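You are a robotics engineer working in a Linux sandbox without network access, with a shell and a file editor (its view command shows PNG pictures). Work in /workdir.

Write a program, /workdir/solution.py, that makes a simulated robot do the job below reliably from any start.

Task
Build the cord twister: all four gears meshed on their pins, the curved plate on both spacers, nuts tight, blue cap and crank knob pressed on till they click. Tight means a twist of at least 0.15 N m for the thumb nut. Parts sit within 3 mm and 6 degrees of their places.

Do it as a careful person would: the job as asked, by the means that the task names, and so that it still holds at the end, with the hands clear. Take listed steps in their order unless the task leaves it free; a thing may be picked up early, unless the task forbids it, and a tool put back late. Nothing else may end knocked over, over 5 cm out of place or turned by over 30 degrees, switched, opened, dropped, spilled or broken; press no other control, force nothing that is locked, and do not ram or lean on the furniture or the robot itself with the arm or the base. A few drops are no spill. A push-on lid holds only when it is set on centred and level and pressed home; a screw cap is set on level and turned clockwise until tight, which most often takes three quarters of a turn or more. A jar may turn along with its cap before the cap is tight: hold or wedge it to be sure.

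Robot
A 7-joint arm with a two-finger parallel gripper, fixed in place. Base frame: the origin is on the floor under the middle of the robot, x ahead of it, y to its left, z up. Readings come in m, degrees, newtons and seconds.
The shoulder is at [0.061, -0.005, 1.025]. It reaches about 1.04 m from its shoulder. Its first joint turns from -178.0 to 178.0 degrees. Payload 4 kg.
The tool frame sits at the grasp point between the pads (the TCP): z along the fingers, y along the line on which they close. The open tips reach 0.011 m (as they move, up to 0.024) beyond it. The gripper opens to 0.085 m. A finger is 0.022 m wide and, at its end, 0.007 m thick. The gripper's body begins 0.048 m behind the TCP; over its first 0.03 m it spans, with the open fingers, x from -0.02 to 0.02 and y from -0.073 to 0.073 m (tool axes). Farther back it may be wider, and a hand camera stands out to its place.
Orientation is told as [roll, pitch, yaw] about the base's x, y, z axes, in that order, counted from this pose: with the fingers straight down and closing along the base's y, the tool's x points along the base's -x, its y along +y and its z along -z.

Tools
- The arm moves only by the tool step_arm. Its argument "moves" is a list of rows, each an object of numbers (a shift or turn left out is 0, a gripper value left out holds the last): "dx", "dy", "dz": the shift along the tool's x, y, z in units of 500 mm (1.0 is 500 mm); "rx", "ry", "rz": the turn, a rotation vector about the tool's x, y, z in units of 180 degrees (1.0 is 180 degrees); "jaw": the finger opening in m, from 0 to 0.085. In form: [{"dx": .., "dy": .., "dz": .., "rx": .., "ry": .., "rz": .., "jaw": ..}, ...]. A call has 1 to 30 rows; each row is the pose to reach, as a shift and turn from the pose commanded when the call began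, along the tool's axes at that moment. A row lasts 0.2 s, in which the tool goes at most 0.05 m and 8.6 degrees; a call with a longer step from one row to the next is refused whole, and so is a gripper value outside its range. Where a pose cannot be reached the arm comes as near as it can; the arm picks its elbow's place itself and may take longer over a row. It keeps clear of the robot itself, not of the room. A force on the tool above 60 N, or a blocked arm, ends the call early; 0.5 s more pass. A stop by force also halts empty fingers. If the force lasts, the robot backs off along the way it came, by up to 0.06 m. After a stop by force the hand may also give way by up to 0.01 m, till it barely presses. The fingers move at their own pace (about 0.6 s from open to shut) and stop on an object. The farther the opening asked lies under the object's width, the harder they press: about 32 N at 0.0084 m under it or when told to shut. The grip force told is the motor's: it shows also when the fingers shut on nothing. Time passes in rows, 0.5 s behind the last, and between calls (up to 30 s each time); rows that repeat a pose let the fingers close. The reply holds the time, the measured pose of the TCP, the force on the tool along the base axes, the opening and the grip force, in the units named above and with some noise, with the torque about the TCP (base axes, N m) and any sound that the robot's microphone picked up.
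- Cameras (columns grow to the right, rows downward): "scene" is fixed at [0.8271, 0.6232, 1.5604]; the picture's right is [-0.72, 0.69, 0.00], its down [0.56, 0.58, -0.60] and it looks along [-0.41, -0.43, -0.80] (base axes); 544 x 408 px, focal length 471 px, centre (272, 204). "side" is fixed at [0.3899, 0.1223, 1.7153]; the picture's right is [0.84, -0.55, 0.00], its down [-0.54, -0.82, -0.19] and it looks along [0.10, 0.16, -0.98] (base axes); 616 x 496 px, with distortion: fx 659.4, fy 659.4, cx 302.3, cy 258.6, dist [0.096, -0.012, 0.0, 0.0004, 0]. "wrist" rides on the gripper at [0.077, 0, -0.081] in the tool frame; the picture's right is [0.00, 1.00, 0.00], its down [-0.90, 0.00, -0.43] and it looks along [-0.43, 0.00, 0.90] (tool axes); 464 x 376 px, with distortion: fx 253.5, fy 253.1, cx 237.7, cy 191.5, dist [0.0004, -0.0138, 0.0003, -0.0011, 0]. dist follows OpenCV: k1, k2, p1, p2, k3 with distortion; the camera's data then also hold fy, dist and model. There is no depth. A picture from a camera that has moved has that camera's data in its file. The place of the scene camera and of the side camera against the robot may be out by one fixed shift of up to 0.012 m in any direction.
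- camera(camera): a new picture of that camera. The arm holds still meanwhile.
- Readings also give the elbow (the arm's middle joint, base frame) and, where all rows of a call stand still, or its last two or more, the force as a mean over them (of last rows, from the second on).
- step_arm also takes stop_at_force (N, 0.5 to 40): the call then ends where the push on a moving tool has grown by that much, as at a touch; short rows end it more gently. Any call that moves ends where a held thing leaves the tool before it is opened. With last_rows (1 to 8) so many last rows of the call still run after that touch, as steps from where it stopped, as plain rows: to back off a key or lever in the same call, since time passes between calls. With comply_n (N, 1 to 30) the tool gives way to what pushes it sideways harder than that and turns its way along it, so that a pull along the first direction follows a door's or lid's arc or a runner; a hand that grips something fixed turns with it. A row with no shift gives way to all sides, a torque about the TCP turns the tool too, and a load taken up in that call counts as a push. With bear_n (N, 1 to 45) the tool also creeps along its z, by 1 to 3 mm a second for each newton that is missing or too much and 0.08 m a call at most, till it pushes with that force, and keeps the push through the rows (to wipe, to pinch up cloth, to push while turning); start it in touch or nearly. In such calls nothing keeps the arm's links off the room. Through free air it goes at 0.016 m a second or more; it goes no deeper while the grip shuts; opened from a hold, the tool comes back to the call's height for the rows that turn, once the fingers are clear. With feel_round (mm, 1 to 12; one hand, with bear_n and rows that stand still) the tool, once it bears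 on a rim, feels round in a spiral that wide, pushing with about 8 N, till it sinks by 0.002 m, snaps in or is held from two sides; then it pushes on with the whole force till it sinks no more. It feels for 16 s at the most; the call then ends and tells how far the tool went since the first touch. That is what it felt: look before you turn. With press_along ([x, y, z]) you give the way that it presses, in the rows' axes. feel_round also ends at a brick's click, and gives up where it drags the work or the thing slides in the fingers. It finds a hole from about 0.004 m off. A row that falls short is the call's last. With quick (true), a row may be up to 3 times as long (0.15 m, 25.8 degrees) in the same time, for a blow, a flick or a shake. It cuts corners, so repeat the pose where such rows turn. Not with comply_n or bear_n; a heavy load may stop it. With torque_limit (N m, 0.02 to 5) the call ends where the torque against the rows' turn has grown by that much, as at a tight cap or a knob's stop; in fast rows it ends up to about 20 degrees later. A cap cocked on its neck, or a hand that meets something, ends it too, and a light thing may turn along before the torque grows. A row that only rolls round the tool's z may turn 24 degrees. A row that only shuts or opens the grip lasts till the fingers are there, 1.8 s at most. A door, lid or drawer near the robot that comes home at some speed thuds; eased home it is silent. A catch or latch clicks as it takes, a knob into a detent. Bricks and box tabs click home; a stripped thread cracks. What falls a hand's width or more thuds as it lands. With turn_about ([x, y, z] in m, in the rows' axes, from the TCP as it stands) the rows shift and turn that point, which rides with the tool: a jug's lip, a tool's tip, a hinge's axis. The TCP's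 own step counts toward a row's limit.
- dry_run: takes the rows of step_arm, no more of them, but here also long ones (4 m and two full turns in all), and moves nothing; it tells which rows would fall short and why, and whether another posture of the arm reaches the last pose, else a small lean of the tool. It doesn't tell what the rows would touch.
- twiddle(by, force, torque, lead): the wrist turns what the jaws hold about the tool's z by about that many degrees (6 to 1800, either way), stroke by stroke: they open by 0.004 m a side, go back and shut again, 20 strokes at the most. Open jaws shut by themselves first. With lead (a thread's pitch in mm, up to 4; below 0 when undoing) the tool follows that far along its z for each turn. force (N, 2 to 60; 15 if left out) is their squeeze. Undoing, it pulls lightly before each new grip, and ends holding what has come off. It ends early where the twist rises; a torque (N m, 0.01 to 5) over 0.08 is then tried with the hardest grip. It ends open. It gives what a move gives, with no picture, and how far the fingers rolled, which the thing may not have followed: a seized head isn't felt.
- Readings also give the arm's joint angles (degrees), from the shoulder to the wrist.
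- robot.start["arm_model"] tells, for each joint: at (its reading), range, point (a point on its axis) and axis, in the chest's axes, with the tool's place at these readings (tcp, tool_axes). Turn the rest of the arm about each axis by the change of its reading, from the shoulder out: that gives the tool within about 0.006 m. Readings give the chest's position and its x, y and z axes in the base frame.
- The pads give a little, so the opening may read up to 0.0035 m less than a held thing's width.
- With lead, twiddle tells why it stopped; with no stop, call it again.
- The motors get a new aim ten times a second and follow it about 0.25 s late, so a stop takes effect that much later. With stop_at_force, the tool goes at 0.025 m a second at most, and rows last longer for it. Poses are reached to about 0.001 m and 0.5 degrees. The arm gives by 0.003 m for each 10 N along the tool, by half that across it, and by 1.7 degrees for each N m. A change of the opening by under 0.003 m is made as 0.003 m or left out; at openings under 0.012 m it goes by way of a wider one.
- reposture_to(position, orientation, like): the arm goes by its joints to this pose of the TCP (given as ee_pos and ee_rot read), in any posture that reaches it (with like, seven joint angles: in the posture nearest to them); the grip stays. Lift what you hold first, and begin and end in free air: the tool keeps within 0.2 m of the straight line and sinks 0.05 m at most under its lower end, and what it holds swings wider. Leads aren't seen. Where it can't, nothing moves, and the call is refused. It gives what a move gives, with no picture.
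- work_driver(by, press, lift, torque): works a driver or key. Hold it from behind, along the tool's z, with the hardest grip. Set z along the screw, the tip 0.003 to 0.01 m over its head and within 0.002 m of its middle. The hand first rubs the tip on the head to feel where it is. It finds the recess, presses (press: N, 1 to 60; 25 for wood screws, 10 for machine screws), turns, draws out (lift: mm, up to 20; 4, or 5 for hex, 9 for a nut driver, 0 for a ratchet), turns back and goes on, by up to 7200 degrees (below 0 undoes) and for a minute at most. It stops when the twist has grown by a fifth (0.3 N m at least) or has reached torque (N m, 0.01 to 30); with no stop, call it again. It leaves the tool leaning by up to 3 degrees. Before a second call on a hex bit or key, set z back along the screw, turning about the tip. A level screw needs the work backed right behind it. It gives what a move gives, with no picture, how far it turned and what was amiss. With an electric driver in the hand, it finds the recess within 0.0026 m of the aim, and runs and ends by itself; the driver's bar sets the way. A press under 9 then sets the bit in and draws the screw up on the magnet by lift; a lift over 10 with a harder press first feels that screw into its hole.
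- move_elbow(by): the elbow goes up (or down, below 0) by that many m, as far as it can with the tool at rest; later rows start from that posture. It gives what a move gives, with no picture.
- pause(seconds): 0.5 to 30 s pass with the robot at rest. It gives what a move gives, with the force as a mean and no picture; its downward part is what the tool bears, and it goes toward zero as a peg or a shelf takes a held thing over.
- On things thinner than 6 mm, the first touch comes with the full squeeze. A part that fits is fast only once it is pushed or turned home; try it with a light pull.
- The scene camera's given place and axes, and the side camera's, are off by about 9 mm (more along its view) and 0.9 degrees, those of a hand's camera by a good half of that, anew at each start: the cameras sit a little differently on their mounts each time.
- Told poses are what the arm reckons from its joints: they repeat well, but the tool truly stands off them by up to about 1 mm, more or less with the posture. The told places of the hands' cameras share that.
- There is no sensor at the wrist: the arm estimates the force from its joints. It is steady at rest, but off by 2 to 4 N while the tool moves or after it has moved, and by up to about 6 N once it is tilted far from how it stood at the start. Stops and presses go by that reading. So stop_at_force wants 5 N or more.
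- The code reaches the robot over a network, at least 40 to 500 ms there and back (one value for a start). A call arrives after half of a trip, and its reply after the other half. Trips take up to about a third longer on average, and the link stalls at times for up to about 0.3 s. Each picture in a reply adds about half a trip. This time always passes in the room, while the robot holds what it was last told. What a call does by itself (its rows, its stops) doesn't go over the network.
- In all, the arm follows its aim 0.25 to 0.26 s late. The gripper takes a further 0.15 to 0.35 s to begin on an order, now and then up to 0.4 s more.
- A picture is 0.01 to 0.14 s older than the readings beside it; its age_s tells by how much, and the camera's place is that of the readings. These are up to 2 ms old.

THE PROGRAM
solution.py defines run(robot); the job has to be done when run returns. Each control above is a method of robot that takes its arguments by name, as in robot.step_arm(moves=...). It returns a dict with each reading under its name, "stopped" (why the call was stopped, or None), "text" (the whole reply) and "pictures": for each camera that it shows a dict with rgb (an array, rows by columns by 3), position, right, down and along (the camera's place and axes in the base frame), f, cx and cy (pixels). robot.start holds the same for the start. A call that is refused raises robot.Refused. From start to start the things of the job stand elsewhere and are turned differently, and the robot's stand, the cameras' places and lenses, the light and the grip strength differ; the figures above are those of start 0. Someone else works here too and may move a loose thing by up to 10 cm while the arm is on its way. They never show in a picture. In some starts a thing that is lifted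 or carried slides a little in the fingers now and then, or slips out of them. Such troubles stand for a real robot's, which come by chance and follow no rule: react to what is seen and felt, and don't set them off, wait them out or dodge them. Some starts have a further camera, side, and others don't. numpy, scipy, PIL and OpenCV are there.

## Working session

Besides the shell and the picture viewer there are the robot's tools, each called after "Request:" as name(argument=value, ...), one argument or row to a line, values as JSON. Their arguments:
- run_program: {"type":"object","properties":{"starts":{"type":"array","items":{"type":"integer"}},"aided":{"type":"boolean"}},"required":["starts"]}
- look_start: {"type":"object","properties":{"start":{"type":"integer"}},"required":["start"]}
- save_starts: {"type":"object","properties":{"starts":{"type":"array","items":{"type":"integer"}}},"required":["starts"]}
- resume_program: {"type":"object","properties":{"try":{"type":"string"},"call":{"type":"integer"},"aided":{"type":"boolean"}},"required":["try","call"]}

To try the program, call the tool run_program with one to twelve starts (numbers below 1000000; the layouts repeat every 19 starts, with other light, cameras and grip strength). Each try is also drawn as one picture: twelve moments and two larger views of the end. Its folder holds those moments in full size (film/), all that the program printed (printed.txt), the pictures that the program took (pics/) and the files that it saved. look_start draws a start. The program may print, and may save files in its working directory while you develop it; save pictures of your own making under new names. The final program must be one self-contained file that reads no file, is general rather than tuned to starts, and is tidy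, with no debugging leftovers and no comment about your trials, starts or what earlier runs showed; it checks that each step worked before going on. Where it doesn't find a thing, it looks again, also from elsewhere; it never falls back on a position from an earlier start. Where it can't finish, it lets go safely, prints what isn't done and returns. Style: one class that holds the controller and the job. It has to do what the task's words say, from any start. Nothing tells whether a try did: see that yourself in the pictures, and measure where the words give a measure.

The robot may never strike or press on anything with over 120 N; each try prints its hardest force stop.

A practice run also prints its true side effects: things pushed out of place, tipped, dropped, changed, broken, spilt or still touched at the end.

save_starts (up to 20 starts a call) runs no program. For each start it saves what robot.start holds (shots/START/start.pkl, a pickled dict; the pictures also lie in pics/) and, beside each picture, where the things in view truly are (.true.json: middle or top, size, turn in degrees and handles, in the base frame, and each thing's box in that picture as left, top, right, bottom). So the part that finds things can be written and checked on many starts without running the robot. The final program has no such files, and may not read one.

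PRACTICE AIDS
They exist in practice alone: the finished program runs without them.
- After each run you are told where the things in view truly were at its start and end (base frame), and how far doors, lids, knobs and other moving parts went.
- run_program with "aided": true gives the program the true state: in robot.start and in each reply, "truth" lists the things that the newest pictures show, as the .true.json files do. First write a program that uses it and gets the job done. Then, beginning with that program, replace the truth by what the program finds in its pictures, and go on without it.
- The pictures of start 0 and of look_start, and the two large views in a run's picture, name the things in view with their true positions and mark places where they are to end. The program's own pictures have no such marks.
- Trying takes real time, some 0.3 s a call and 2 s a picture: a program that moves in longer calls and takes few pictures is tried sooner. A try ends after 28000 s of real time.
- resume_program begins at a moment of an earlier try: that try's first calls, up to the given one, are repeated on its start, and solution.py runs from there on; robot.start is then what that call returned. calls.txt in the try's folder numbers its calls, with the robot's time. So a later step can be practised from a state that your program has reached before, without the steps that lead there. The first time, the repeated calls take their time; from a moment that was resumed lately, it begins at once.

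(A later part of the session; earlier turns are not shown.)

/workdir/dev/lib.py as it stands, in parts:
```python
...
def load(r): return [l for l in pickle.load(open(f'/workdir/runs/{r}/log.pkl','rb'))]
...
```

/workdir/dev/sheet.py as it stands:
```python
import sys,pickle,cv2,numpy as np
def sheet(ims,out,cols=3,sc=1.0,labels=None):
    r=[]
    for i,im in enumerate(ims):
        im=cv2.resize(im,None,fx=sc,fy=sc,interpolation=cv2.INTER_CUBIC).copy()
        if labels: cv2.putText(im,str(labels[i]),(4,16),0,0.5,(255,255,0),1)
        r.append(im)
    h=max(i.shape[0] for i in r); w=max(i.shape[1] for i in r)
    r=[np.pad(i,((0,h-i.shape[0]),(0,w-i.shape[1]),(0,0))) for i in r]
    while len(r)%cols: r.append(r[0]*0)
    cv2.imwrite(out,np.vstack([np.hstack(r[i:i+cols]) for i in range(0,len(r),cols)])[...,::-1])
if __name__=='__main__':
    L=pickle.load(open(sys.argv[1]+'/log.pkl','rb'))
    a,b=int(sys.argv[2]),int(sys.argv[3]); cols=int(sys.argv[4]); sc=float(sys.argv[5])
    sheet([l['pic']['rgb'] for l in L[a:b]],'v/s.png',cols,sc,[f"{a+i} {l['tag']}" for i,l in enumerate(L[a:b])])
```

Request:
run_program(
  starts=[12,31,50,69],
  aided=true,
)

```text
start 12: the program crashed; ended at 80 s after 51 calls; force stops 0; side effects: none; picture: runs/007_start12/film.png
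truly, at the start (base frame, m): twister base middle [0.529, 0.31, 0.788], turned -45.0 degrees; big red gear middle [0.446, 0.433, 0.773], turned 135.0 degrees; white hook gear middle [0.676, 0.301, 0.782], turned -122.0 degrees; white hook gear middle [0.396, 0.343, 0.782], turned -25.0 degrees; white hook gear middle [0.744, 0.104, 0.773], turned 51.0 degrees; black spacer middle [0.564, 0.095, 0.757], turned 117.0 degrees; black spacer middle [0.57, 0.192, 0.766], turned -169.0 degrees; curved keeper plate middle [0.687, 0.186, 0.77], turned -135.0 degrees; thumb nut middle [0.598, 0.062, 0.757], turned -140.0 degrees; thumb nut middle [0.477, 0.182, 0.757], turned 171.0 degrees; blue hub cap middle [0.288, 0.492, 0.757], turned -53.0 degrees; crank knob middle [0.342, 0.366, 0.767], turned 129.0 degrees; grey felt board middle [0.524, 0.305, 0.76], turned -45.0 degrees; counter key middle [0.578, 0.482, 0.807], slid to -0.0 (shut 0.0, open 0.005); number wheel middle [0.56, 0.495, 0.777], turned to -0.0 degrees (shut 0.0, open 360.0); row counter middle [0.566, 0.495, 0.775], turned -45.0 degrees
truly, at the end (base frame, m): twister base middle [0.529, 0.311, 0.788], turned -45.0 degrees; big red gear middle [0.446, 0.433, 0.773], turned 135.0 degrees; white hook gear middle [0.677, 0.301, 0.782], turned -122.0 degrees; white hook gear middle [0.396, 0.343, 0.782], turned -25.0 degrees; white hook gear middle [0.744, 0.104, 0.773], turned 51.0 degrees; black spacer middle [0.564, 0.095, 0.757], turned 117.0 degrees; black spacer middle [0.57, 0.193, 0.766], turned -169.0 degrees; curved keeper plate middle [0.688, 0.186, 0.77], turned -135.0 degrees; thumb nut middle [0.598, 0.062, 0.757], turned -140.0 degrees; thumb nut middle [0.477, 0.182, 0.757], turned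 171.0 degrees; blue hub cap middle [0.288, 0.492, 0.757], turned -53.0 degrees; crank knob middle [0.342, 0.366, 0.767], turned 129.0 degrees; grey felt board middle [0.524, 0.306, 0.76], turned -45.0 degrees; winder crank middle [0.676, 0.421, 0.837], turned to 0.0 degrees (shut 0.0, open 360.0); counter key middle [0.578, 0.482, 0.807], slid to -0.0 (shut 0.0, open 0.005); number wheel middle [0.56, 0.495, 0.777], turned to -0.0 degrees (shut 0.0, open 360.0)
truly, parts that move: counter key slides from 0 (shut) to 5 (open) mm: -0 at the start, -0 to -0 on the way, -0 at the end; number wheel turns from 0 (shut) to 360 (open) degrees: -0 at the start, -0 to -0 on the way, -0 at the end; winder crank turns from 0 (shut) to 360 (open) degrees: 0 at the start, 0 to 0 on the way, 0 at the end
], 'yaw': 129.0, 'tilt': 90, 'foot_top_z': [0.757, 0.777]}, {'name': 'grey felt board', 'centre': [0.524, 0.306, 0.76], 'size': [0.5, 0.21, 0.02], 'yaw': -45.0, 'tilt': 0, 'foot_top_z': [0.75, 0.77]}, {'name': 'winder crank', 'centre': [0.676, 0.421, 0.837], 'handles': [[0.668, 0.413, 0.846]], 'moves': 'turns', 'axis': [0.71, 0.71, 0.0], 'pivot': [0.71, 0.455, 0.808], 'now': 0.0, 'shut_open': [0.0, 360.0]}, {'name': 'counter key', 'centre': [0.578, 0.482, 0.807], 'handles': [[0.578, 0.482, 0.811]], 'moves': 'slides', 'axis': [0.0, 0.0, -1.0], 'now': -0.0, 'shut_open': [0.0, 0.005]}, {'name': 'number wheel', 'centre': [0.56, 0.495, 0.777], 'moves': 'turns', 'axis': [-0.71, 0.71, 0.0], 'pivot': [0.563, 0.492, 0.777], 'now': -0.0, 'shut_open': [0.0, 360.0]}]}
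lean 0 60 [6.5, 32.4, -16.6, 138.4, 8.3, -47.8, 8.7] [ 0.1 -0.1  0.2] [-0.3 -0.5 -0.1] | t64 r176 z138.4 F [1.9, 0.8, -1.7] T 0.09 w19.9 0.0 | 
lean 0 90 [-3.2, 71.1, -23.8, 142.1, 27.9, -107.8, 34.0] [0.5 0.7 0.1] [0.1 0.1 0.3] | t66 r179 z138.3 F [2.2, 1.3, -1.0] T 0.11 w19.9 0.1 | 
lean 60 90 [-18.7, 66.1, -16.7, 91.8, 110.2, -82.4, -26.3] [ 0.  -0.3 -0.5] [ 0.  -0.1 -0.1] | t70 r186 z137.7 F [1.3, 3.1, -1.3] T 0.48 w19.9 0.2 | 
lean 90 60 [-1.9, 59.4, -6.7, 62.8, 136.9, -94.7, -48.5] [ 0.   0.  -0.4] [-0.2 -0.1 -0. ] | t72 r190 z137.8 F [0.8, 3.2, 0.6] T 0.56 w19.9 0.0 | 
lean 90 -30 [70.5, 47.3, 51.9, 82.7, 173.7, -61.6, -83.9] [-0.7  0.3  0.6] [-0.1  0.1 -0. ] | t75 r196 z138.8 F [1.3, -0.1, 0.4] T -0.11 w19.9 0.1 | 
Traceback (most recent call last):
  File "solution.py", line 742, in run
    g=frame(P[:3,3],tool_axes(e+dy,lean)); a.go(g); a.say('lean',dy,lean,a.reply['joint angles'],(a.tcp[:3,3]-g[:3,3])*1000,turn_vector(inverse(g)@a.tcp))
                                           ~~~~^^^
  File "solution.py", line 667, in go
    s.follow(P[1:]+[P[-1]]*hold,**kw)
    ~~~~~~~~^^^^^^^^^^^^^^^^^^^^^^^^^
  File "solution.py", line 662, in follow
    o=s.read(s.robot.step_arm(moves=rows,**kw))
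             ~~~~~~~~~~~~~~~~^^^^^^^^^^^^^^^^^
Refused: row 1 steps farther than a row can; nothing moved

start 31: the program ran to its end; ended at 124 s after 85 calls; force stops 0; side effects: none; picture: runs/007_start31/film.png
truly, at the start (base frame, m): twister base middle [0.529, 0.311, 0.788], turned -45.0 degrees; big red gear middle [0.446, 0.433, 0.773], turned 135.0 degrees; white hook gear middle [0.676, 0.301, 0.782], turned -122.0 degrees; white hook gear middle [0.395, 0.343, 0.782], turned -25.0 degrees; white hook gear middle [0.744, 0.105, 0.773], turned 51.0 degrees; black spacer middle [0.564, 0.095, 0.757], turned 117.0 degrees; black spacer middle [0.57, 0.193, 0.766], turned -169.0 degrees; curved keeper plate middle [0.687, 0.186, 0.77], turned -135.0 degrees; thumb nut middle [0.598, 0.062, 0.757], turned -140.0 degrees; thumb nut middle [0.477, 0.183, 0.757], turned 172.0 degrees; blue hub cap middle [0.288, 0.493, 0.757], turned -53.0 degrees; crank knob middle [0.342, 0.366, 0.767], turned 129.0 degrees
truly, at the end (base frame, m): twister base middle [0.529, 0.311, 0.788], turned -45.0 degrees; big red gear middle [0.521, 0.302, 0.796], turned -135.0 degrees; white hook gear middle [0.676, 0.301, 0.782], turned -122.0 degrees; white hook gear middle [0.396, 0.344, 0.782], turned -25.0 degrees; white hook gear middle [0.744, 0.105, 0.773], turned 51.0 degrees; black spacer middle [0.564, 0.095, 0.757], turned 117.0 degrees; black spacer middle [0.57, 0.193, 0.766], turned -169.0 degrees; curved keeper plate middle [0.687, 0.186, 0.77], turned -135.0 degrees; thumb nut middle [0.598, 0.062, 0.757], turned -140.0 degrees; thumb nut middle [0.477, 0.183, 0.757], turned 172.0 degrees; blue hub cap middle [0.521, 0.302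, 0.818], turned -53.0 degrees; crank knob middle [0.433, 0.243, 0.763], turned -50.0 degrees; grey felt board middle [0.524, 0.306, 0.76], turned -45.0 degrees; counter key middle [0.578, 0.482, 0.807], slid to -0.0 (shut 0.0, open 0.005); winder crank middle [0.676, 0.422, 0.837], turned to 0.0 degrees (shut 0.0, open 360.0); number wheel middle [0.56, 0.495, 0.777], turned to -0.0 degrees (shut 0.0, open 360.0)
truly, parts that move: counter key slides from 0 (shut) to 5 (open) mm: -0 at the start, -0 to -0 on the way, -0 at the end; winder crank turns from 0 (shut) to 360 (open) degrees: 0 at the start, 0 to 0 on the way, 0 at the end; number wheel turns from 0 (shut) to 360 (open) degrees: -0 at the start, -0 to -0 on the way, -0 at the end; kitchen scale tare button slides from 0 (shut) to 2 (open) mm: -0 at the start, -0 to -0 on the way, -0 at the end
3 w18.9 41.7 | 
 cap [0.  0.  0.3] | t62 r170 z55.0 F [-4.4, 0.7, 9.7] T 0.15 w18.9 42.3 | heard: snap
open | t63 r175 z54.9 F [-1.9, 1.9, -0.3] T 0.15 w26.7 0.1 | 
   truth [([1.0, -12.0, 36.0], -53.0, 0)]
cap top press -0.22345225739195396 | t70 r195 z68.4 F [-8.8, -4.2, 23.3] T 0.11 w0.0 31.6 | 
knob 0.7186873748488085 [0.4 0.4 0.8] -141.50120284806704 90.27957100353854 213.46393834186594
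[[-0.7 -0.   0.7 -0. ]
 [-0.   1.  -0.   0. ]
 [-0.7  0.  -0.7  0.1]
 [ 0.   0.   0.   1. ]]
grip crank knob 0.89 [ 0.4 -0.4 -0.3] [-0.6 -0.6  0.4] | t86 r230 z5.8 F [0.2, -0.2, 1.1] T -0.02 w16.7 41.9 | 
[-31.8  31.8 224.8]
hover held 0.65 [ 0.2  0.1 -0.4] [ 0.1  0.1 -0.1] base [0.5 0.1 0.1 0.1 0.  0.2] [0.7 0.8 0.8] | t92 r252 z109.9 F [-1.8, 1.0, 0.1] T -0.04 w16.7 42.1 | out of reach, approached as far as the arm can: row 12 (row 12: joint 6 at its end (1 is a
 +2 [  1.  -19.2  41.7] | t94 r257 z100.8 F [-1.7, 2.3, -0.3] T 0.14 w16.7 41.9 | out of reach, approached as far as the arm can: row 1 (row 1: joint 6 at its end (1 is at 
 -2.5 [  0.4 -18.1  40.5] 6.5 | t95 r261 z99.6 F [-1.1, 2.3, -0.2] T 0.08 w16.7 42.0 | out of reach, approached as far as the arm can: row 1 (row 1: joint 6 at its end (1 is at 
   truth [([-18.0, -43.0, 72.0], 57.0, 10)]
 knob [  0.6 -17.9  39.6] | t96 r266 z98.7 F [-0.5, 2.5, -0.3] T 0.1 w16.7 41.6 | 
 knob [  0.3 -17.9  37. ] | t98 r269 z96.1 F [-1.0, 2.8, -0.5] T 0.27 w16.7 41.9 | 
 knob [  0.3 -18.3  36.4] | t99 r272 z95.5 F [-1.5, 2.6, 0.0] T 0.3 w16.7 41.8 | 
 knob [  0.2 -18.1  34.9] | t100 r275 z94.0 F [-1.6, 2.5, 0.0] T 0.27 w16.7 41.6 | 
 knob [  0.2 -18.2  33.2] | t101 r279 z92.3 F [-1.8, 2.2, 0.2] T 0.25 w16.7 42.2 | 
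 knob [  0.  -17.9  31.8] | t102 r282 z90.9 F [-2.1, 2.1, 0.4] T 0.26 w16.7 42.0 | 
 knob [ -0.2 -18.2  30.4] | t103 r285 z89.5 F [-2.0, 2.7, 0.5] T 0.27 w16.7 41.7 | 
 knob [ -0.1 -17.9  28.8] | t105 r288 z87.9 F [-1.9, 3.0, 1.2] T 0.27 w16.7 42.1 | 
 knob [ -0.2 -17.9  27.1] | t106 r290 z86.2 F [-1.8, 3.0, 1.4] T 0.25 w16.7 41.9 | 
 knob [ -0.4 -17.9  26. ] | t107 r294 z85.1 F [-2.3, 2.9, 0.7] T 0.27 w16.7 41.8 | 
 knob [ -0.4 -18.   24.2] | t108 r297 z83.3 F [-1.4, 2.3, 1.3] T 0.24 w16.7 41.9 | 
 knob [ -0.4 -18.   22.9] | t109 r300 z82.0 F [-1.8, 2.2, 1.2] T 0.25 w16.7 41.7 | 
open | t110 r304 z82.0 F [-1.8, 2.2, 1.3] T 0.25 w25.7 0.1 | 
   truth []
knob top press -14.724007706960363 | t120 r329 z71.5 F [0.6, 0.4, -0.3] T 0.07 w0.0 33.6 | 
[] [([1.0, -12.0, 36.0], -53.0, 0)] [([1.0, -13.0, 14.0], -135.0, 0)]

start 50: the program ran to its end; ended at 293 s after 83 calls; force stops 0; side effects: none; picture: runs/007_start50/film.png
truly, at the start (base frame, m): twister base middle [0.529, 0.311, 0.788], turned -45.0 degrees; big red gear middle [0.446, 0.433, 0.773], turned 135.0 degrees; white hook gear middle [0.676, 0.301, 0.782], turned -122.0 degrees; white hook gear middle [0.395, 0.343, 0.782], turned -25.0 degrees; white hook gear middle [0.744, 0.105, 0.773], turned 51.0 degrees; black spacer middle [0.564, 0.095, 0.757], turned 117.0 degrees; black spacer middle [0.57, 0.193, 0.766], turned -169.0 degrees; curved keeper plate middle [0.687, 0.186, 0.77], turned -135.0 degrees; thumb nut middle [0.598, 0.062, 0.757], turned -140.0 degrees; thumb nut middle [0.477, 0.183, 0.757], turned 172.0 degrees; blue hub cap middle [0.288, 0.493, 0.757], turned -53.0 degrees; crank knob middle [0.342, 0.366, 0.767], turned 129.0 degrees
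truly, at the end (base frame, m): twister base middle [0.53, 0.309, 0.788], turned -45.0 degrees; big red gear middle [0.446, 0.432, 0.773], turned 135.0 degrees; white hook gear middle [0.676, 0.301, 0.782], turned -122.0 degrees; white hook gear middle [0.396, 0.343, 0.782], turned -25.0 degrees; white hook gear middle [0.744, 0.105, 0.773], turned 51.0 degrees; black spacer middle [0.557, 0.261, 0.788], turned 101.0 degrees; black spacer middle [0.481, 0.337, 0.788], turned 179.0 degrees; curved keeper plate middle [0.54, 0.318, 0.798], turned -46.0 degrees; thumb nut middle [0.557, 0.26, 0.808], turned 170.0 degrees; thumb nut middle [0.477, 0.183, 0.757], turned 172.0 degrees; blue hub cap middle [0.288, 0.493, 0.757], turned -53.0 degrees; crank knob middle [0.342, 0.365, 0.768], turned 134.0 degrees; grey felt board middle [0.524, 0.305, 0.76], turned -45.0 degrees; winder crank middle [0.676, 0.422, 0.837], turned to 0.0 degrees (shut 0.0, open 360.0); counter key middle [0.578, 0.482, 0.807], slid to -0.0 (shut 0.0, open 0.005); number wheel middle [0.56, 0.495, 0.777], turned to -0.0 degrees (shut 0.0, open 360.0)
truly, parts that move: counter key slides from 0 (shut) to 5 (open) mm: -0 at the start, -0 to -0 on the way, -0 at the end; winder crank turns from 0 (shut) to 360 (open) degrees: 0 at the start, 0 to 0 on the way, 0 at the end; number wheel turns from 0 (shut) to 360 (open) degrees: -0 at the start, -0 to -0 on the way, -0 at the end
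-0.4 -0.4] | t68 r196 z7.0 F [-1.6, 1.8, -0.7] T -0.08 w32.1 28.5 | 
hover held 0.64 [1.  0.6 0.3] [-0.4 -0.2  0.4] base [-0.1  0.1 -0.5  0.2  0.   0.3] [0.8 nan nan] | t73 r215 z60.3 F [-1.1, 0.5, -0.2] T -0.05 w32.1 28.9 | 
 +2 [ 0.8 -0.4 18.2] | t74 r218 z53.4 F [0.0, 2.5, 0.8] T 0.03 w32.1 28.7 | 
 -2.5 [ 0.6 -0.1 13.3] 13.5 | t76 r222 z48.4 F [0.6, 2.1, -0.7] T 0.06 w32.1 28.6 | 
   truth [([1.0, 14.0, 31.0], -45.0, 0)]
STOP | t78 r236 z37.2 F [0.2, 0.7, 1.4] T 0.14 w32.1 28.5 | stopped in row 5: the force on the tool changed by as much as was asked; the commanded pos
 sink 0 [-0.1 -0.2  2.4] | t78 r236 z37.2 F [0.2, 0.7, 1.4] T 0.14 w32.1 28.5 | stopped in row 5: the force on the tool changed by as much as was asked; the commanded pos
 wiggle [-0.6  0.2  0.6] | t83 r256 z35.4 F [-0.3, -0.7, -0.3] T 0.04 w32.1 28.8 | 
 sink 0 [0.4 0.4 0.5] | t84 r262 z36.0 F [-1.0, 0.9, 0.7] T -0.01 w32.1 28.8 | 
open | t85 r268 z34.6 F [-0.5, -0.3, 0.4] T 0.07 w40.7 0.0 | 
   truth [([1.0, 13.0, 14.0], -45.0, 12)]
grip thumb nut 0.77 [ 0.1  1.2 -0.1] [0.5 0.7 0.2] | t95 r288 z-3.3 F [-0.3, 0.7, 0.7] T 0.13 w26.7 28.8 | 
hover held 0.73 [ 0.1 -0.9  0.2] [-0.6  1.6 -0. ] base [-0.2  1.4  0.  -0.2  0.1 -0.1] [0.7 nan 0.6 0.2] | t99 r302 z64.6 F [-0.6, 1.9, 0.6] T 0.01 w26.7 28.7 | 
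 +2 [ 0.5  0.2 12.2] | t100 r305 z59.5 F [0.0, 2.3, 1.4] T -0.06 w26.7 29.0 | 
 -2.5 [-0.   0.5  7.8] 7.5 | t102 r310 z55.1 F [-0.5, 2.3, 0.4] T -0.07 w26.7 28.8 | 
   truth [([55.0, -15.0, 35.0], -152.0, 2)]
 nut [0.  0.4 6.6] | t103 r319 z53.9 F [-1.1, 2.9, -0.7] T -0.03 w26.7 28.9 | 
 nut [0.  0.4 6.6] | t104 r324 z53.9 F [-2.1, 2.5, 2.6] T -0.02 w26.7 28.9 | 
 nut [0.  0.4 6.5] | t106 r329 z53.8 F [-2.5, 2.3, 4.4] T -0.03 w26.7 28.3 | 
 nut [0.  0.4 6.5] | t107 r335 z53.8 F [-1.7, 1.6, 6.0] T 0.01 w26.7 28.9 | 
[([55.0, -15.0, 34.0], -153.0, 0)]
twiddle | t174 r598 z46.5 F [-2.2, 0.3, -0.6] T -0.18 w40.0 0.1 | fingers rolled: 920.0 / strokes: 6
[([56.0, -16.0, 31.0], -9.0, 0)] [([1.0, -1.0, 8.0], -45.0, 0)] [ 1.3 -0.4  0.1 -0.   0.1  0.4]
twiddle | t247 r836 z44.2 F [0.5, 0.3, -0.5] T -0.17 w37.9 0.1 | fingers rolled: 900.0 / strokes: 6
[([55.0, -16.0, 29.0], 171.0, 0)] [([1.0, -1.0, 8.0], -45.0, 0)] [ 1.  -0.1 -0.3 -0.  -0.1 -0.9]
twiddle | t290 r991 z44.0 F [-1.2, 1.2, -0.5] T -0.09 w37.9 0.0 | fingers rolled: 307.0 / strokes: 4 / stopped: the twist at the wrist rose to the torque asked for
[([55.0, -15.0, 28.0], 170.0, 0)] [([1.0, -1.0, 8.0], -45.0, 0)] [ 0.3 -0.1  0.5  0.   0.  -0.5]

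start 69: the program ran to its end; ended at 125 s after 93 calls; force stops 0; side effects: none; picture: runs/007_start69/film.png
truly, at the start (base frame, m): twister base middle [0.529, 0.311, 0.788], turned -45.0 degrees; big red gear middle [0.446, 0.433, 0.773], turned 135.0 degrees; white hook gear middle [0.676, 0.301, 0.782], turned -122.0 degrees; white hook gear middle [0.395, 0.343, 0.782], turned -25.0 degrees; white hook gear middle [0.744, 0.105, 0.773], turned 51.0 degrees; black spacer middle [0.564, 0.095, 0.757], turned 117.0 degrees; black spacer middle [0.57, 0.193, 0.766], turned -169.0 degrees; curved keeper plate middle [0.687, 0.186, 0.77], turned -135.0 degrees; thumb nut middle [0.598, 0.062, 0.757], turned -140.0 degrees; thumb nut middle [0.477, 0.183, 0.757], turned 172.0 degrees; blue hub cap middle [0.288, 0.493, 0.757], turned -53.0 degrees; crank knob middle [0.342, 0.366, 0.767], turned 129.0 degrees; grey felt board middle [0.524, 0.306, 0.76], turned -45.0 degrees; winder crank middle [0.676, 0.422, 0.837], turned to 0.0 degrees (shut 0.0, open 360.0); counter key middle [0.578, 0.482, 0.807], slid to -0.0 (shut 0.0, open 0.005); number wheel middle [0.56, 0.495, 0.777], turned to -0.0 degrees (shut 0.0, open 360.0)
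truly, at the end (base frame, m): twister base middle [0.529, 0.31, 0.788], turned -45.0 degrees; big red gear middle [0.446, 0.433, 0.773], turned 135.0 degrees; white hook gear middle [0.676, 0.301, 0.782], turned -122.0 degrees; white hook gear middle [0.396, 0.343, 0.782], turned -25.0 degrees; white hook gear middle [0.744, 0.105, 0.773], turned 51.0 degrees; black spacer middle [0.556, 0.262, 0.788], turned 103.0 degrees; black spacer middle [0.48, 0.338, 0.788], turned -177.0 degrees; curved keeper plate middle [0.538, 0.32, 0.794], turned -45.0 degrees; thumb nut middle [0.557, 0.262, 0.813], turned -169.0 degrees; thumb nut middle [0.477, 0.183, 0.757], turned 172.0 degrees; blue hub cap middle [0.288, 0.493, 0.757], turned -53.0 degrees; crank knob middle [0.342, 0.366, 0.767], turned 129.0 degrees; grey felt board middle [0.524, 0.306, 0.76], turned -45.0 degrees; winder crank middle [0.676, 0.422, 0.837], turned to 0.0 degrees (shut 0.0, open 360.0); counter key middle [0.578, 0.482, 0.807], slid to -0.0 (shut 0.0, open 0.005); number wheel middle [0.56, 0.495, 0.777], turned to -0.0 degrees (shut 0.0, open 360.0)
truly, parts that move: winder crank turns from 0 (shut) to 360 (open) degrees: 0 at the start, 0 to 0 on the way, 0 at the end; counter key slides from 0 (shut) to 5 (open) mm: -0 at the start, -0 to -0 on the way, -0 at the end; number wheel turns from 0 (shut) to 360 (open) degrees: -0 at the start, -0 to -0 on the way, -0 at the end
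.3 17.5] | t70 r207 z53.1 F [-0.4, 0.5, 0.5] T 0.07 w32.0 28.6 | 
 -2.5 [-0.4 -0.4 14.3] 13.5 | t71 r210 z49.9 F [-0.5, 0.5, -0.2] T 0.04 w32.0 28.8 | 
   truth [([-0.0, 13.0, 31.0], -45.0, 0)]
 sink 0 [ 0.  -0.1  0. ] | t73 r217 z35.4 F [-0.6, 0.0, 1.2] T -0.04 w32.0 28.9 | 
open | t74 r221 z35.3 F [-0.6, 0.1, 0.1] T -0.02 w40.0 0.0 | 
   truth [([-0.0, 12.0, 13.0], -45.0, 12)]
grip thumb nut 0.70 [-0.2  0.5 -0.1] [ 0.8 -0.4 -0.1] | t82 r240 z-3.5 F [0.2, 0.1, -1.3] T 0.0 w26.9 27.8 | 
hover held 0.71 [-0.4  0.5 -0.1] [-0.3  1.   0. ] base [-1.  -0.6  0.3 -0.1  0.2 -0. ] [0.6 nan nan 0.3] | t86 r251 z66.7 F [0.0, 1.9, -0.3] T -0.07 w26.9 28.9 | 
 +2 [-0.6  0.  11.4] | t87 r254 z59.3 F [0.1, 0.9, 0.3] T -0.09 w26.9 28.9 | 
 -2.5 [ 0.7 -0.1  7.9] 7.5 | t88 r258 z55.8 F [0.7, 1.8, 0.3] T -0.09 w26.9 28.9 | 
   truth [([54.0, -15.0, 35.0], -152.0, 1)]
 nut [ 0.7 -0.   6.6] | t89 r263 z54.5 F [0.9, 1.6, 0.4] T -0.07 w26.9 28.6 | 
 nut [0.4 0.1 5.6] | t90 r268 z53.5 F [0.3, 1.1, 0.9] T -0.09 w26.9 28.3 | 
 nut [0.4 0.1 5.6] | t91 r272 z53.5 F [-0.4, 1.0, 3.1] T -0.09 w26.9 28.8 | 
 nut [0.4 0.1 5.6] | t92 r277 z53.5 F [-0.8, 0.6, 4.8] T -0.09 w26.9 29.0 | 
[([54.0, -15.0, 33.0], -152.0, 0)]
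roll 2.0 | t98 r293 z48.2 F [-0.7, 1.0, -1.3] T -0.15 w29.6 0.1 | 
[([54.0, -15.0, 33.0], -170.0, 0)] [([0.0, 1.0, 6.0], -45.0, 0)] [ 0.1 -0.1  0.  -0.   0.1 -0.2]
roll 2.5 | t101 r303 z48.4 F [-0.1, 0.7, -0.1] T -0.2 w29.6 0.1 | 
[([54.0, -14.0, 33.0], 142.0, 0)] [([-0.0, 1.0, 6.0], -45.0, 0)] [-0.2 -0.1 -0.1 -0.   0.  -0. ]
roll 3.0 | t104 r313 z48.3 F [-0.6, 0.9, 0.4] T -0.04 w29.6 0.0 | 
[([54.0, -14.0, 32.0], 58.0, 0)] [([0.0, 1.0, 6.0], -45.0, 0)] [ 0.  -0.  -0.1  0.   0.  -0. ]
 back [4.5, 54.9, -46.9, 77.3, 41.2, 65.1, 127.2] [ 0.7 -0.7  0.4] | t110 r325 z51.7 F [-1.0, 1.5, -1.8] T -0.08 w35.5 0.0 | 
 turn [ 0.  -0.3 -0.1] | t115 r347 z51.2 F [-0.1, 0.8, -2.6] T -0.2 w25.9 28.4 | 
 turn [ 0.2 -0.3 -0.5] | t116 r356 z50.8 F [-0.8, 0.1, 0.4] T -0.05 w25.3 28.4 | stopped in row 4: the torque grew by the amount asked; the commanded pose is now the measu
[([54.0, -15.0, 32.0], -129.0, 0)] [([1.0, 0.0, 7.0], -45.0, 0)] [-0.5 -0.2  0.4 -0.   0.   0.1]
 bear | t119 r374 z50.5 F [-4.8, -1.4, 11.3] T -0.04 w25.3 28.6 | 
[([54.0, -15.0, 31.0], -149.0, 0)] [([1.0, 0.0, 6.0], -45.0, 0)] [-0.5 -0.  -0.3  0.1  0.   0.2]
 bear | t122 r389 z50.3 F [-3.0, -0.7, 10.9] T -0.18 w24.8 28.8 | 
[([55.0, -14.0, 32.0], -169.0, 0)] [([2.0, 0.0, 6.0], -45.0, 0)] [-0.3  0.2 -0.2  0.1 -0.   0. ]
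```

```bash
cd /workdir; grep -v '^lean' runs/007_start12/printed.txt | head -36 | sed -e "s/'truth'.*//" | cut -c1-700; echo; head -22 runs/007_start31/printed.txt | cut -c1-200; grep -m1 'joint 6' runs/007_start31/printed.txt | cut -c1-20; echo; head -22 runs/007_start50/printed.txt | cut -c1-170;  head -20 runs/007_start69/printed.txt | cut -c1-170
```

```text
cal [ -2.3  -5.  -12.1  -0.2  -0.2   0.6   0.1   0.6  -0.5   0.1  -0.1  -0.5] [0.6 0.6 0.7] | t17 r34 z100.2 F [0.8, 0.9, -1.2] T 0.11 w85.1 0.0 | 
start | t22 r43 z25.9 F [0.7, 0.6, 0.0] T 0.01 w0.0 18.5 | 
press cmd 1.2 at 1.5 : [0.55, 0.39, -0.15]
ft | t23 r45 z25.2 F [0.6, 0.5, -0.1] T -0.02 w0.0 19.1 | 
press cmd 0.2 at 0.3 : [0.74, 0.98, 0.52]
ft_ | t24 r50 z24.0 F [0.7, 1.1, 0.5] T -0.02 w0.0 13.4 | 
press cmd -0.8 at 0.2 : [0.3, 0.75, 2.5]
ft_to | t25 r55 z23.9 F [0.4, 0.9, 2.9] T 0.0 w0.0 13.1 | 
press cmd -1.8 at 0.2 : [-0.15, 0.5, 4.68]
ft_ | t27 r61 z23.9 F [-0.1, 0.5, 4.7] T -0.03 w0.0 13.2 | 
press cmd -2.8 at 0.2 : [-0.67, 0.19, 6.43]
ft | t28 r68 z23.9 F [-0.7, 0.2, 6.6] T 0.0 w0.0 12.9 | 
press cmd -4.8 at 0.2 : [-1.65, -0.36, 9.88]
f | t29 r74 z23.9 F [-1.7, -0.4, 9.9] T -0.01 w0.0 13.0 | 
press cmd -7.8 at 0.2 : [-3.14, -1.16, 15.02]
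 | t30 r80 z23.9 F [-3.1, -1.1, 15.2] T 0.0 w0.0 13.6 | 
press cmd -7.8 at 0.2 : [-3.07, -1.17, 15.2]
f | t32 r86 z23.9 F [-3.2, -1.0, 15.1] T 0.01 w0.0 13.0 | 
press cmd -4.8 at 0.2 : [-1.65, -0.4, 10.21]
f | t33 r92 z23.9 F [-1.6, -0.4, 10.2] T 0.0 w0.0 13.5 | 
press cmd -2.8 at 0.2 : [-0.63, 0.18, 6.62]
ft | t34 r99 z23.9 F [-0.6, 0.2, 6.4] T 0.0 w0.0 13.8 | 
press cmd -0.8 at 0.2 : [0.38, 0.77, 3.17]
ft_ | t36 r105 z23.9 F [0.4, 0.8, 3.1] T 0.0 w0.0 12.6 | 
press cmd 1.2 at 1.3 : [0.67, 1.02, -0.12]
ft | t37 r109 z25.0 F [0.7, 1.0, -0.2] T 0.04 w0.0 18.7 | 
press cmd 3.2 at 3.9 : [0.62, 0.89, -0.23]
ft | t38 r112 z27.6 F [0.6, 0.9, -0.3] T 0.05 w0.0 18.7 | 
free [0.5 0.  0. ] [ 0.1  0.2 -0.2]
free [1. 0. 0.] [ 1.1 -0.4 -0.3]
free [1.5 0.  0. ] [ 1.  -0.4 -0.3]
free [1. 0. 0.] [ 1.  -0.4 -0.3]
free [0.5 0.  0. ] [ 1.1  0.7 -0.1]
free [0. 0. 0.] [ 0.   0.2 -0.3]
free [0.  0.5 0. ] [ 0.   0.2 -0.4]
free [0. 1. 0.] [-0.7  1.3 -0.2]

cal [-0.  -0.4  2.   0.3 -0.4  0.8 -1.1  1.1 -0.1  0.1 -0.1 -0.3] [0.7 0.7 0.7] | t16 r32 z99.6 F [-0.9, -0.2, 0.3] T 0.01 w85.3 0.0 | 
grip big red gear 0.81 [-0.1  0.3 -0. ] [-0.2 -0.4 -0.1] | t25 r49 z13.7 F [-1.0, 1.9, 1.1] T 0.09 w21.7 42.1 | 
hover held 0.82 [ 0.2  0.1 -0.1] [-0.1  0.1 -0.2] base [ 0.1 -0.5  0.  -0.  -0.1  0.2] [0.7] | t30 r65 z80.4 F [-2.1, 2.0, -0.7] T 0.12 w21.7 41.5 | 
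 +2 [-0.7  0.1 38.8] | t31 r69 z74.8 F [-0.6, 1.9, -0.8] T 0.22 w21.7 41.1 | 
 -2.5 [ 0.3  0.6 33.8] 34.1 | t33 r72 z69.8 F [-0.9, 1.5, 0.0] T 0.17 w21.7 42.0 | 
   truth [([2.0, -13.0, 48.0], -135.0, 1)]
 sink 0 [-0.1 -0.5  0.9] | t35 r81 z36.9 F [0.3, 0.9, 0.7] T 0.16 w21.7 42.0 | 
open | t36 r85 z36.8 F [0.0, 0.6, -0.2] T 0.16 w30.4 0.1 | 
   truth [([1.0, -12.0, 15.0], -134.0, 0)]
grip blue hub cap 0.92 [-0.7  1.   0. ] [-0.  -0.6 -0.4] | t45 r103 z-5.9 F [0.0, 0.6, 1.2] T -0.02 w18.9 41.8 | 
hover held 0.71 [0.  0.1 0.1] [ 0. -0. -0.] base [-0.1  0.5  0.6  0.   0.1 -0. ] [0.7 0.7] | t49 r118 z70.9 F [-2.0, 1.3, 0.2] T -0.16 w18.9 42.0 | 
 +2 [-0.3 -0.4  9.9] | t51 r122 z64.6 F [-2.7, 1.2, -0.5] T 0.0 w18.9 41.6 | 
 -2.5 [0.1 0.2 5.3] 5.5 | t52 r126 z60.0 F [-2.7, 1.6, -0.6] T 0.11 w18.9 41.9 | 
   truth [([1.0, -12.0, 41.0], -54.0, 0)]
 cap [0.2 0.3 3.7] | t54 r133 z58.4 F [-3.1, 1.3, -0.3] T 0.07 w18.9 42.0 | 
 cap [0.3 0.3 2.7] | t55 r138 z57.4 F [-2.9, 1.5, -0.6] T 0.09 w18.9 42.4 | 
 cap [ 0.4 -0.1  1.5] | t56 r144 z56.2 F [-2.2, 1.3, -0.4] T 0.12 w18.9 41.6 | 
 cap [-0.  -0.1  1.3] | t57 r149 z56.0 F [-2.4, 1.3, 2.5] T 0.13 w18.9 41.8 | 
 cap [-0.2 -0.2  1.2] | t58 r154 z55.9 F [-3.2, 0.6, 4.6] T 0.14 w18.9 41.6 | 
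 cap [-0.4 -0.2  1.2] | t59 r159 z55.9 F [-3.8, 0.3, 6.3] T 0.13 w18.9 41.9 | 
 cap [-0.4 -0.3  1. ] | t60 r164 z55.7 F [-4.1, 0.8, 9.1] T 0.13 w18.9 41.7 | 
 cap [0.  0.  0.3] | t62 r170 z55.0 F [-4.4, 0.7, 9.7] T 0.15 w18.9 42.3 | heard: snap
hover held 0.65 [ 0.

cal [ 3.2 -0.   6.9 -0.4 -0.3  1.3 -1.1  0.5 -0.5  0.1 -0.1 -0.7] [0.7 0.7 0.7] | t11 r23 z99.9 F [-1.3, 1.1, 0.8] T 0.08 w85.3 0.0 | 
grip black spacer 0.90 [ 0.1  0.5 -0. ] [ 0.2 -0.1  0.2] | t19 r40 z-3.8 F [-1.3, -0.2, -0.4] T 0.06 w16.0 28.7 | 
hover held 0.89 [-0.1 -0.2  0.1] [-0.2 -0.2 -0. ] base [-0.3  0.5  0.1 -0.1  0.1  0. ] [0.7] | t22 r53 z64.6 F [0.1, -0.3, -0.1] T 0.01 w16.0 28.4 | 
 +2 [-0.6  0.4 31.6] | t24 r57 z58.5 F [-1.0, 0.4, 0.5] T 0.09 w16.0 28.7 | 
 -2.5 [ 0.   0.2 27.3] 27.5 | t25 r61 z54.2 F [0.5, 1.2, 0.2] T 0.12 w16.0 29.2 | 
   truth [([55.0, -15.0, 34.0], 102.0, 0)]
STOP | t27 r72 z47.3 F [-0.4, 0.6, 0.4] T 0.17 w16.0 29.0 | stopped in row 5: the force on the tool changed by as much as was asked; the commanded pos
 sink 0 [-0.2 -0.2 20.4] | t27 r72 z47.3 F [-0.4, 0.6, 0.4] T 0.17 w16.0 29.0 | stopped in row 5: the force on the tool changed by as much as was asked; the commanded pos
 wiggle [-0.4 -0.3 17.8] | t31 r92 z44.7 F [0.1, 0.8, 0.0] T 0.14 w16.0 29.1 | 
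STOP | t34 r103 z27.8 F [1.5, 1.5, 0.0] T 0.16 w16.0 29.1 | stopped in row 6: the force on the tool changed by as much as was asked; the commanded pos
 sink 0 [-0.3  0.2  0.9] | t34 r103 z27.8 F [1.5, 1.5, 0.0] T 0.16 w16.0 29.1 | stopped in row 6: the force on the tool changed by as much as was asked; the commanded pos
open | t35 r108 z27.8 F [0.2, 1.4, -0.4] T 0.16 w23.9 0.1 | 
   truth [([55.0, -15.0, 7.0], 102.0, 0)]
grip black spacer 0.92 [-0.5  1.4 -0.1] [0.2 0.7 0.7] | t43 r125 z5.7 F [-1.4, 1.7, 0.6] T 0.12 w16.4 28.6 | 
hover held 0.89 [ 0.  -1.   0.1] [-0.3  0.2 -0. ] base [ 0.4 -1.2  0.1 -0.1 -0.2 -0.1] [0.7 0.6] | t46 r137 z65.0 F [1.1, 2.1, -0.2] T -0.19 w16.4 28.8 | 
 +2 [-0.   0.1 32.2] | t48 r140 z59.7 F [-0.3, 2.0, -0.6] T -0.17 w16.4 28.7 | 
 -2.5 [ 0.3 -0.1 27.6] 27.5 | t49 r143 z55.1 F [-0.5, 1.1, -0.9] T -0.16 w16.4 28.9 | 
   truth [([54.0, -14.0, 7.0], 102.0, 0), ([-53.0, -15.0, 35.0], 180.0, 0)]
STOP | t51 r151 z47.7 F [-1.2, 2.1, -1.0] T -0.03 w16.4 29.0 | stopped in row 4: the force on the tool changed by as much as was asked; the commanded pos
 sink 0 [ 0.7  0.6 20.2] | t51 r151 z47.7 F [-1.2, 2.1, -1.0] T -0.03 w16.4 29.0 | stopped in row 4: the force on the tool changed by as much as was asked; the commanded 
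 wiggle [ 0.5  0.4 17.7] | t55 r168 z45.2 F [1.9, 1.5, -0.2] T 0.01 w16.4 29.0 | 
 sink 0 [0.4 0.4 0.2] | t57 r174 z27.7 F [-0.9, 1.2, 0.9] T 0.18 w16.4 29.2 | 
cal [ 2.4  2.8  3.5 -0.1  0.  -0.3 -0.7  0.4  0.3  0.1 -0.2  0.4] [0.6 0.6 0.6] | t17 r34 z99.8 F [0.1, 0.6, -0.1] T -0.05 w85.1 0.1 | 
grip black spacer 0.83 [-0.1 -0.3 -0. ] [0.6 0.  0.6] | t23 r48 z-3.4 F [-0.7, 1.2, 1.3] T -0.05 w16.0 28.9 | 
hover held 0.80 [-0.5  0.2 -0.1] [-0.4 -0.3 -0. ] base [ 0.1 -0.3  0.4 -0.   0.2  0. ] [0.7] | t26 r59 z65.3 F [-1.0, 0.4, -0.3] T 0.01 w16.0 28.6 | 
 +2 [ 0.6  0.3 32.6] | t28 r61 z60.8 F [-1.5, 0.1, -0.8] T 0.0 w16.0 29.1 | 
 -2.5 [-0.6  0.7 27.3] 27.5 | t29 r66 z55.5 F [-1.1, 0.2, -0.1] T 0.02 w16.0 29.1 | 
   truth [([55.0, -14.0, 34.0], 104.0, 1)]
STOP | t30 r73 z47.6 F [-1.6, -0.1, 0.4] T 0.03 w16.0 29.0 | stopped in row 4: the force on the tool changed by as much as was asked; the commanded pos
 sink 0 [-0.5  0.3 19.4] | t30 r73 z47.6 F [-1.6, -0.1, 0.4] T 0.03 w16.0 29.0 | stopped in row 4: the force on the tool changed by as much as was asked; the commanded po
 wiggle [-0.5  0.2 16.9] | t34 r91 z45.1 F [-1.8, -0.3, -0.8] T -0.15 w16.0 28.7 | 
 sink 0 [-0.2  0.  -0.1] | t36 r100 z28.1 F [-2.1, 1.5, 0.2] T 0.22 w16.0 28.6 | 
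open | t37 r103 z28.3 F [-1.9, 1.7, 0.1] T 0.16 w24.0 0.0 | 
   truth [([54.0, -15.0, 6.0], 103.0, 0)]
grip black spacer 0.86 [-0.3  0.3 -0. ] [0.2 0.3 0.3] | t43 r118 z5.3 F [-0.3, -0.8, 0.3] T -0.02 w16.3 28.6 | 
hover held 0.80 [-0.4 -0.  -0. ] [-0.1 -0.2 -0. ] base [ 0.2  0.8 -0.4  0.  -0.   0.1] [0.6 0.6] | t46 r129 z65.6 F [-0.4, 0.2, 0.3] T -0.14 w16.3 28.9 | 
 +2 [-0.2  1.3 31.8] | t47 r131 z59.4 F [-1.1, 0.4, 0.0] T 0.02 w16.3 28.6 | 
 -2.5 [-0.3 -0.1 29.2] 27.5 | t48 r134 z56.8 F [-1.8, -0.9, 3.2] T 0.05 w16.3 28.8 | 
   truth [([53.0, -15.0, 7.0], 103.0, 0), ([-54.0, -14.0, 36.0], -179.0, 1)]
STOP | t50 r143 z47.1 F [-1.7, -0.2, 1.0] T -0.03 w16.3 29.0 | stopped in row 5: the force on the tool changed by as much as was asked; the commanded pos
 sink 0 [-0.  -0.6 19.5] | t50 r143 z47.1 F [-1.7, -0.2, 1.0] T -0.03 w16.3 29.0 | stopped in row 5: the force on the tool changed by as much as was asked; the commanded 
 wiggle [-0.2  0.  16.9] | t54 r159 z44.5 F [-2.0, 0.7, -1.0] T -0.07 w16.3 28.6 | 
```

```bash
cd /workdir && grep -E '^(dry|saf|still|jaw|STOP)' runs/007_start12/printed.txt | sed -e "s/'truth'.*//" | cut -c1-1500; grep '^free' runs/007_start12/printed.txt | tail -6
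```

```text
saf | t57 r154 z24.0 F [-1.1, 0.0, 10.3] T 0.12 w0.0 13.0 | 
still | t58 r158 z24.0 F [-0.9, 0.0, 10.5] T 0.13 w0.0 12.8 | 
jaw | t60 r165 z24.1 F [0.6, 1.9, 0.4] T 0.08 w19.9 0.0 | 
dry 1.03 {'stopped': None, 'text': 'every row is in reach', 'every row is in reach': '', 
dry 1.1 {'stopped': None, 'text': 'would fall short: row 2 (row 2: joint 4 at its end (1 is at the shoulder); short by 0.243 m and 0.0 degrees; no clear posture reaches the last pose from here)', 'would fall short': 'row 2 (row 2: joint 4 at its end (1 is at the shoulder); short by 0.243 m and 0.0 degrees; no clear posture reaches the last pose from here)', 
dry 1.37 {'stopped': None, 'text': 'would fall short: row 2 (row 2: joint 6 at its end (1 is at the shoulder); short by 0.006 m and 96.0 degrees; no clear posture reaches the last pose from here)', 'would fall short': 'row 2 (row 2: joint 6 at its end (1 is at the shoulder); short by 0.006 m and 96.0 degrees; no clear posture reaches the last pose from here)', 
free [0.  1.5 0. ] [ 0.6  1.6 -0.3]
free [0. 1. 0.] [ 0.6  1.6 -0.2]
free [0.  0.5 0. ] [-0.3  0.  -0.2]
free [0. 0. 0.] [-0.3  0.1 -0.3]
free [ 0.  0. -3.] [-0.5  0.  -3.3]
free [0. 0. 0.] [-0.6 -0.1  0.3]
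```

```bash
cd /workdir && python3 - <<'E'
import sys,pickle,cv2
sys.path.insert(0,'dev')
from sheet import sheet
L=pickle.load(open('runs/007_start31/log.pkl','rb')); print([l['tag'] for l in L])
ims=[L[i]['pic']['rgb'] for i in (10,14,15)]
import glob
f=sorted(glob.glob('runs/007_start31/film/*')); print(f)
for g in f[-4:-1]:
    im=cv2.imread(g)[...,::-1]; h,w=im.shape[:2]; print(im.shape); ims.append(cv2.resize(im[h//3:h*5//6,w//4:w*3//4],(464,348)))
sheet(ims,'v/s.png',3,1.1)
E
```

```text
['cal', 'cal', 'cal', 'pre', 'hover', 'in', 'after', 'pre', 'hover', 'in', 'after', 'knob', 'knob', 'pre', 'hover', 'in', 'after', 'end']
['runs/007_start31/film/00_0s.png', 'runs/007_start31/film/01_16s.png', 'runs/007_start31/film/02_21s.png', 'runs/007_start31/film/03_35s.png', 'runs/007_start31/film/04_49s.png', 'runs/007_start31/film/05_60s.png', 'runs/007_start31/film/06_66s.png', 'runs/007_start31/film/07_82s.png', 'runs/007_start31/film/08_94s.png', 'runs/007_start31/film/09_106s.png', 'runs/007_start31/film/10_112s.png', 'runs/007_start31/film/11_124s.png']
(400, 640, 3)
(400, 640, 3)
(400, 640, 3)
```

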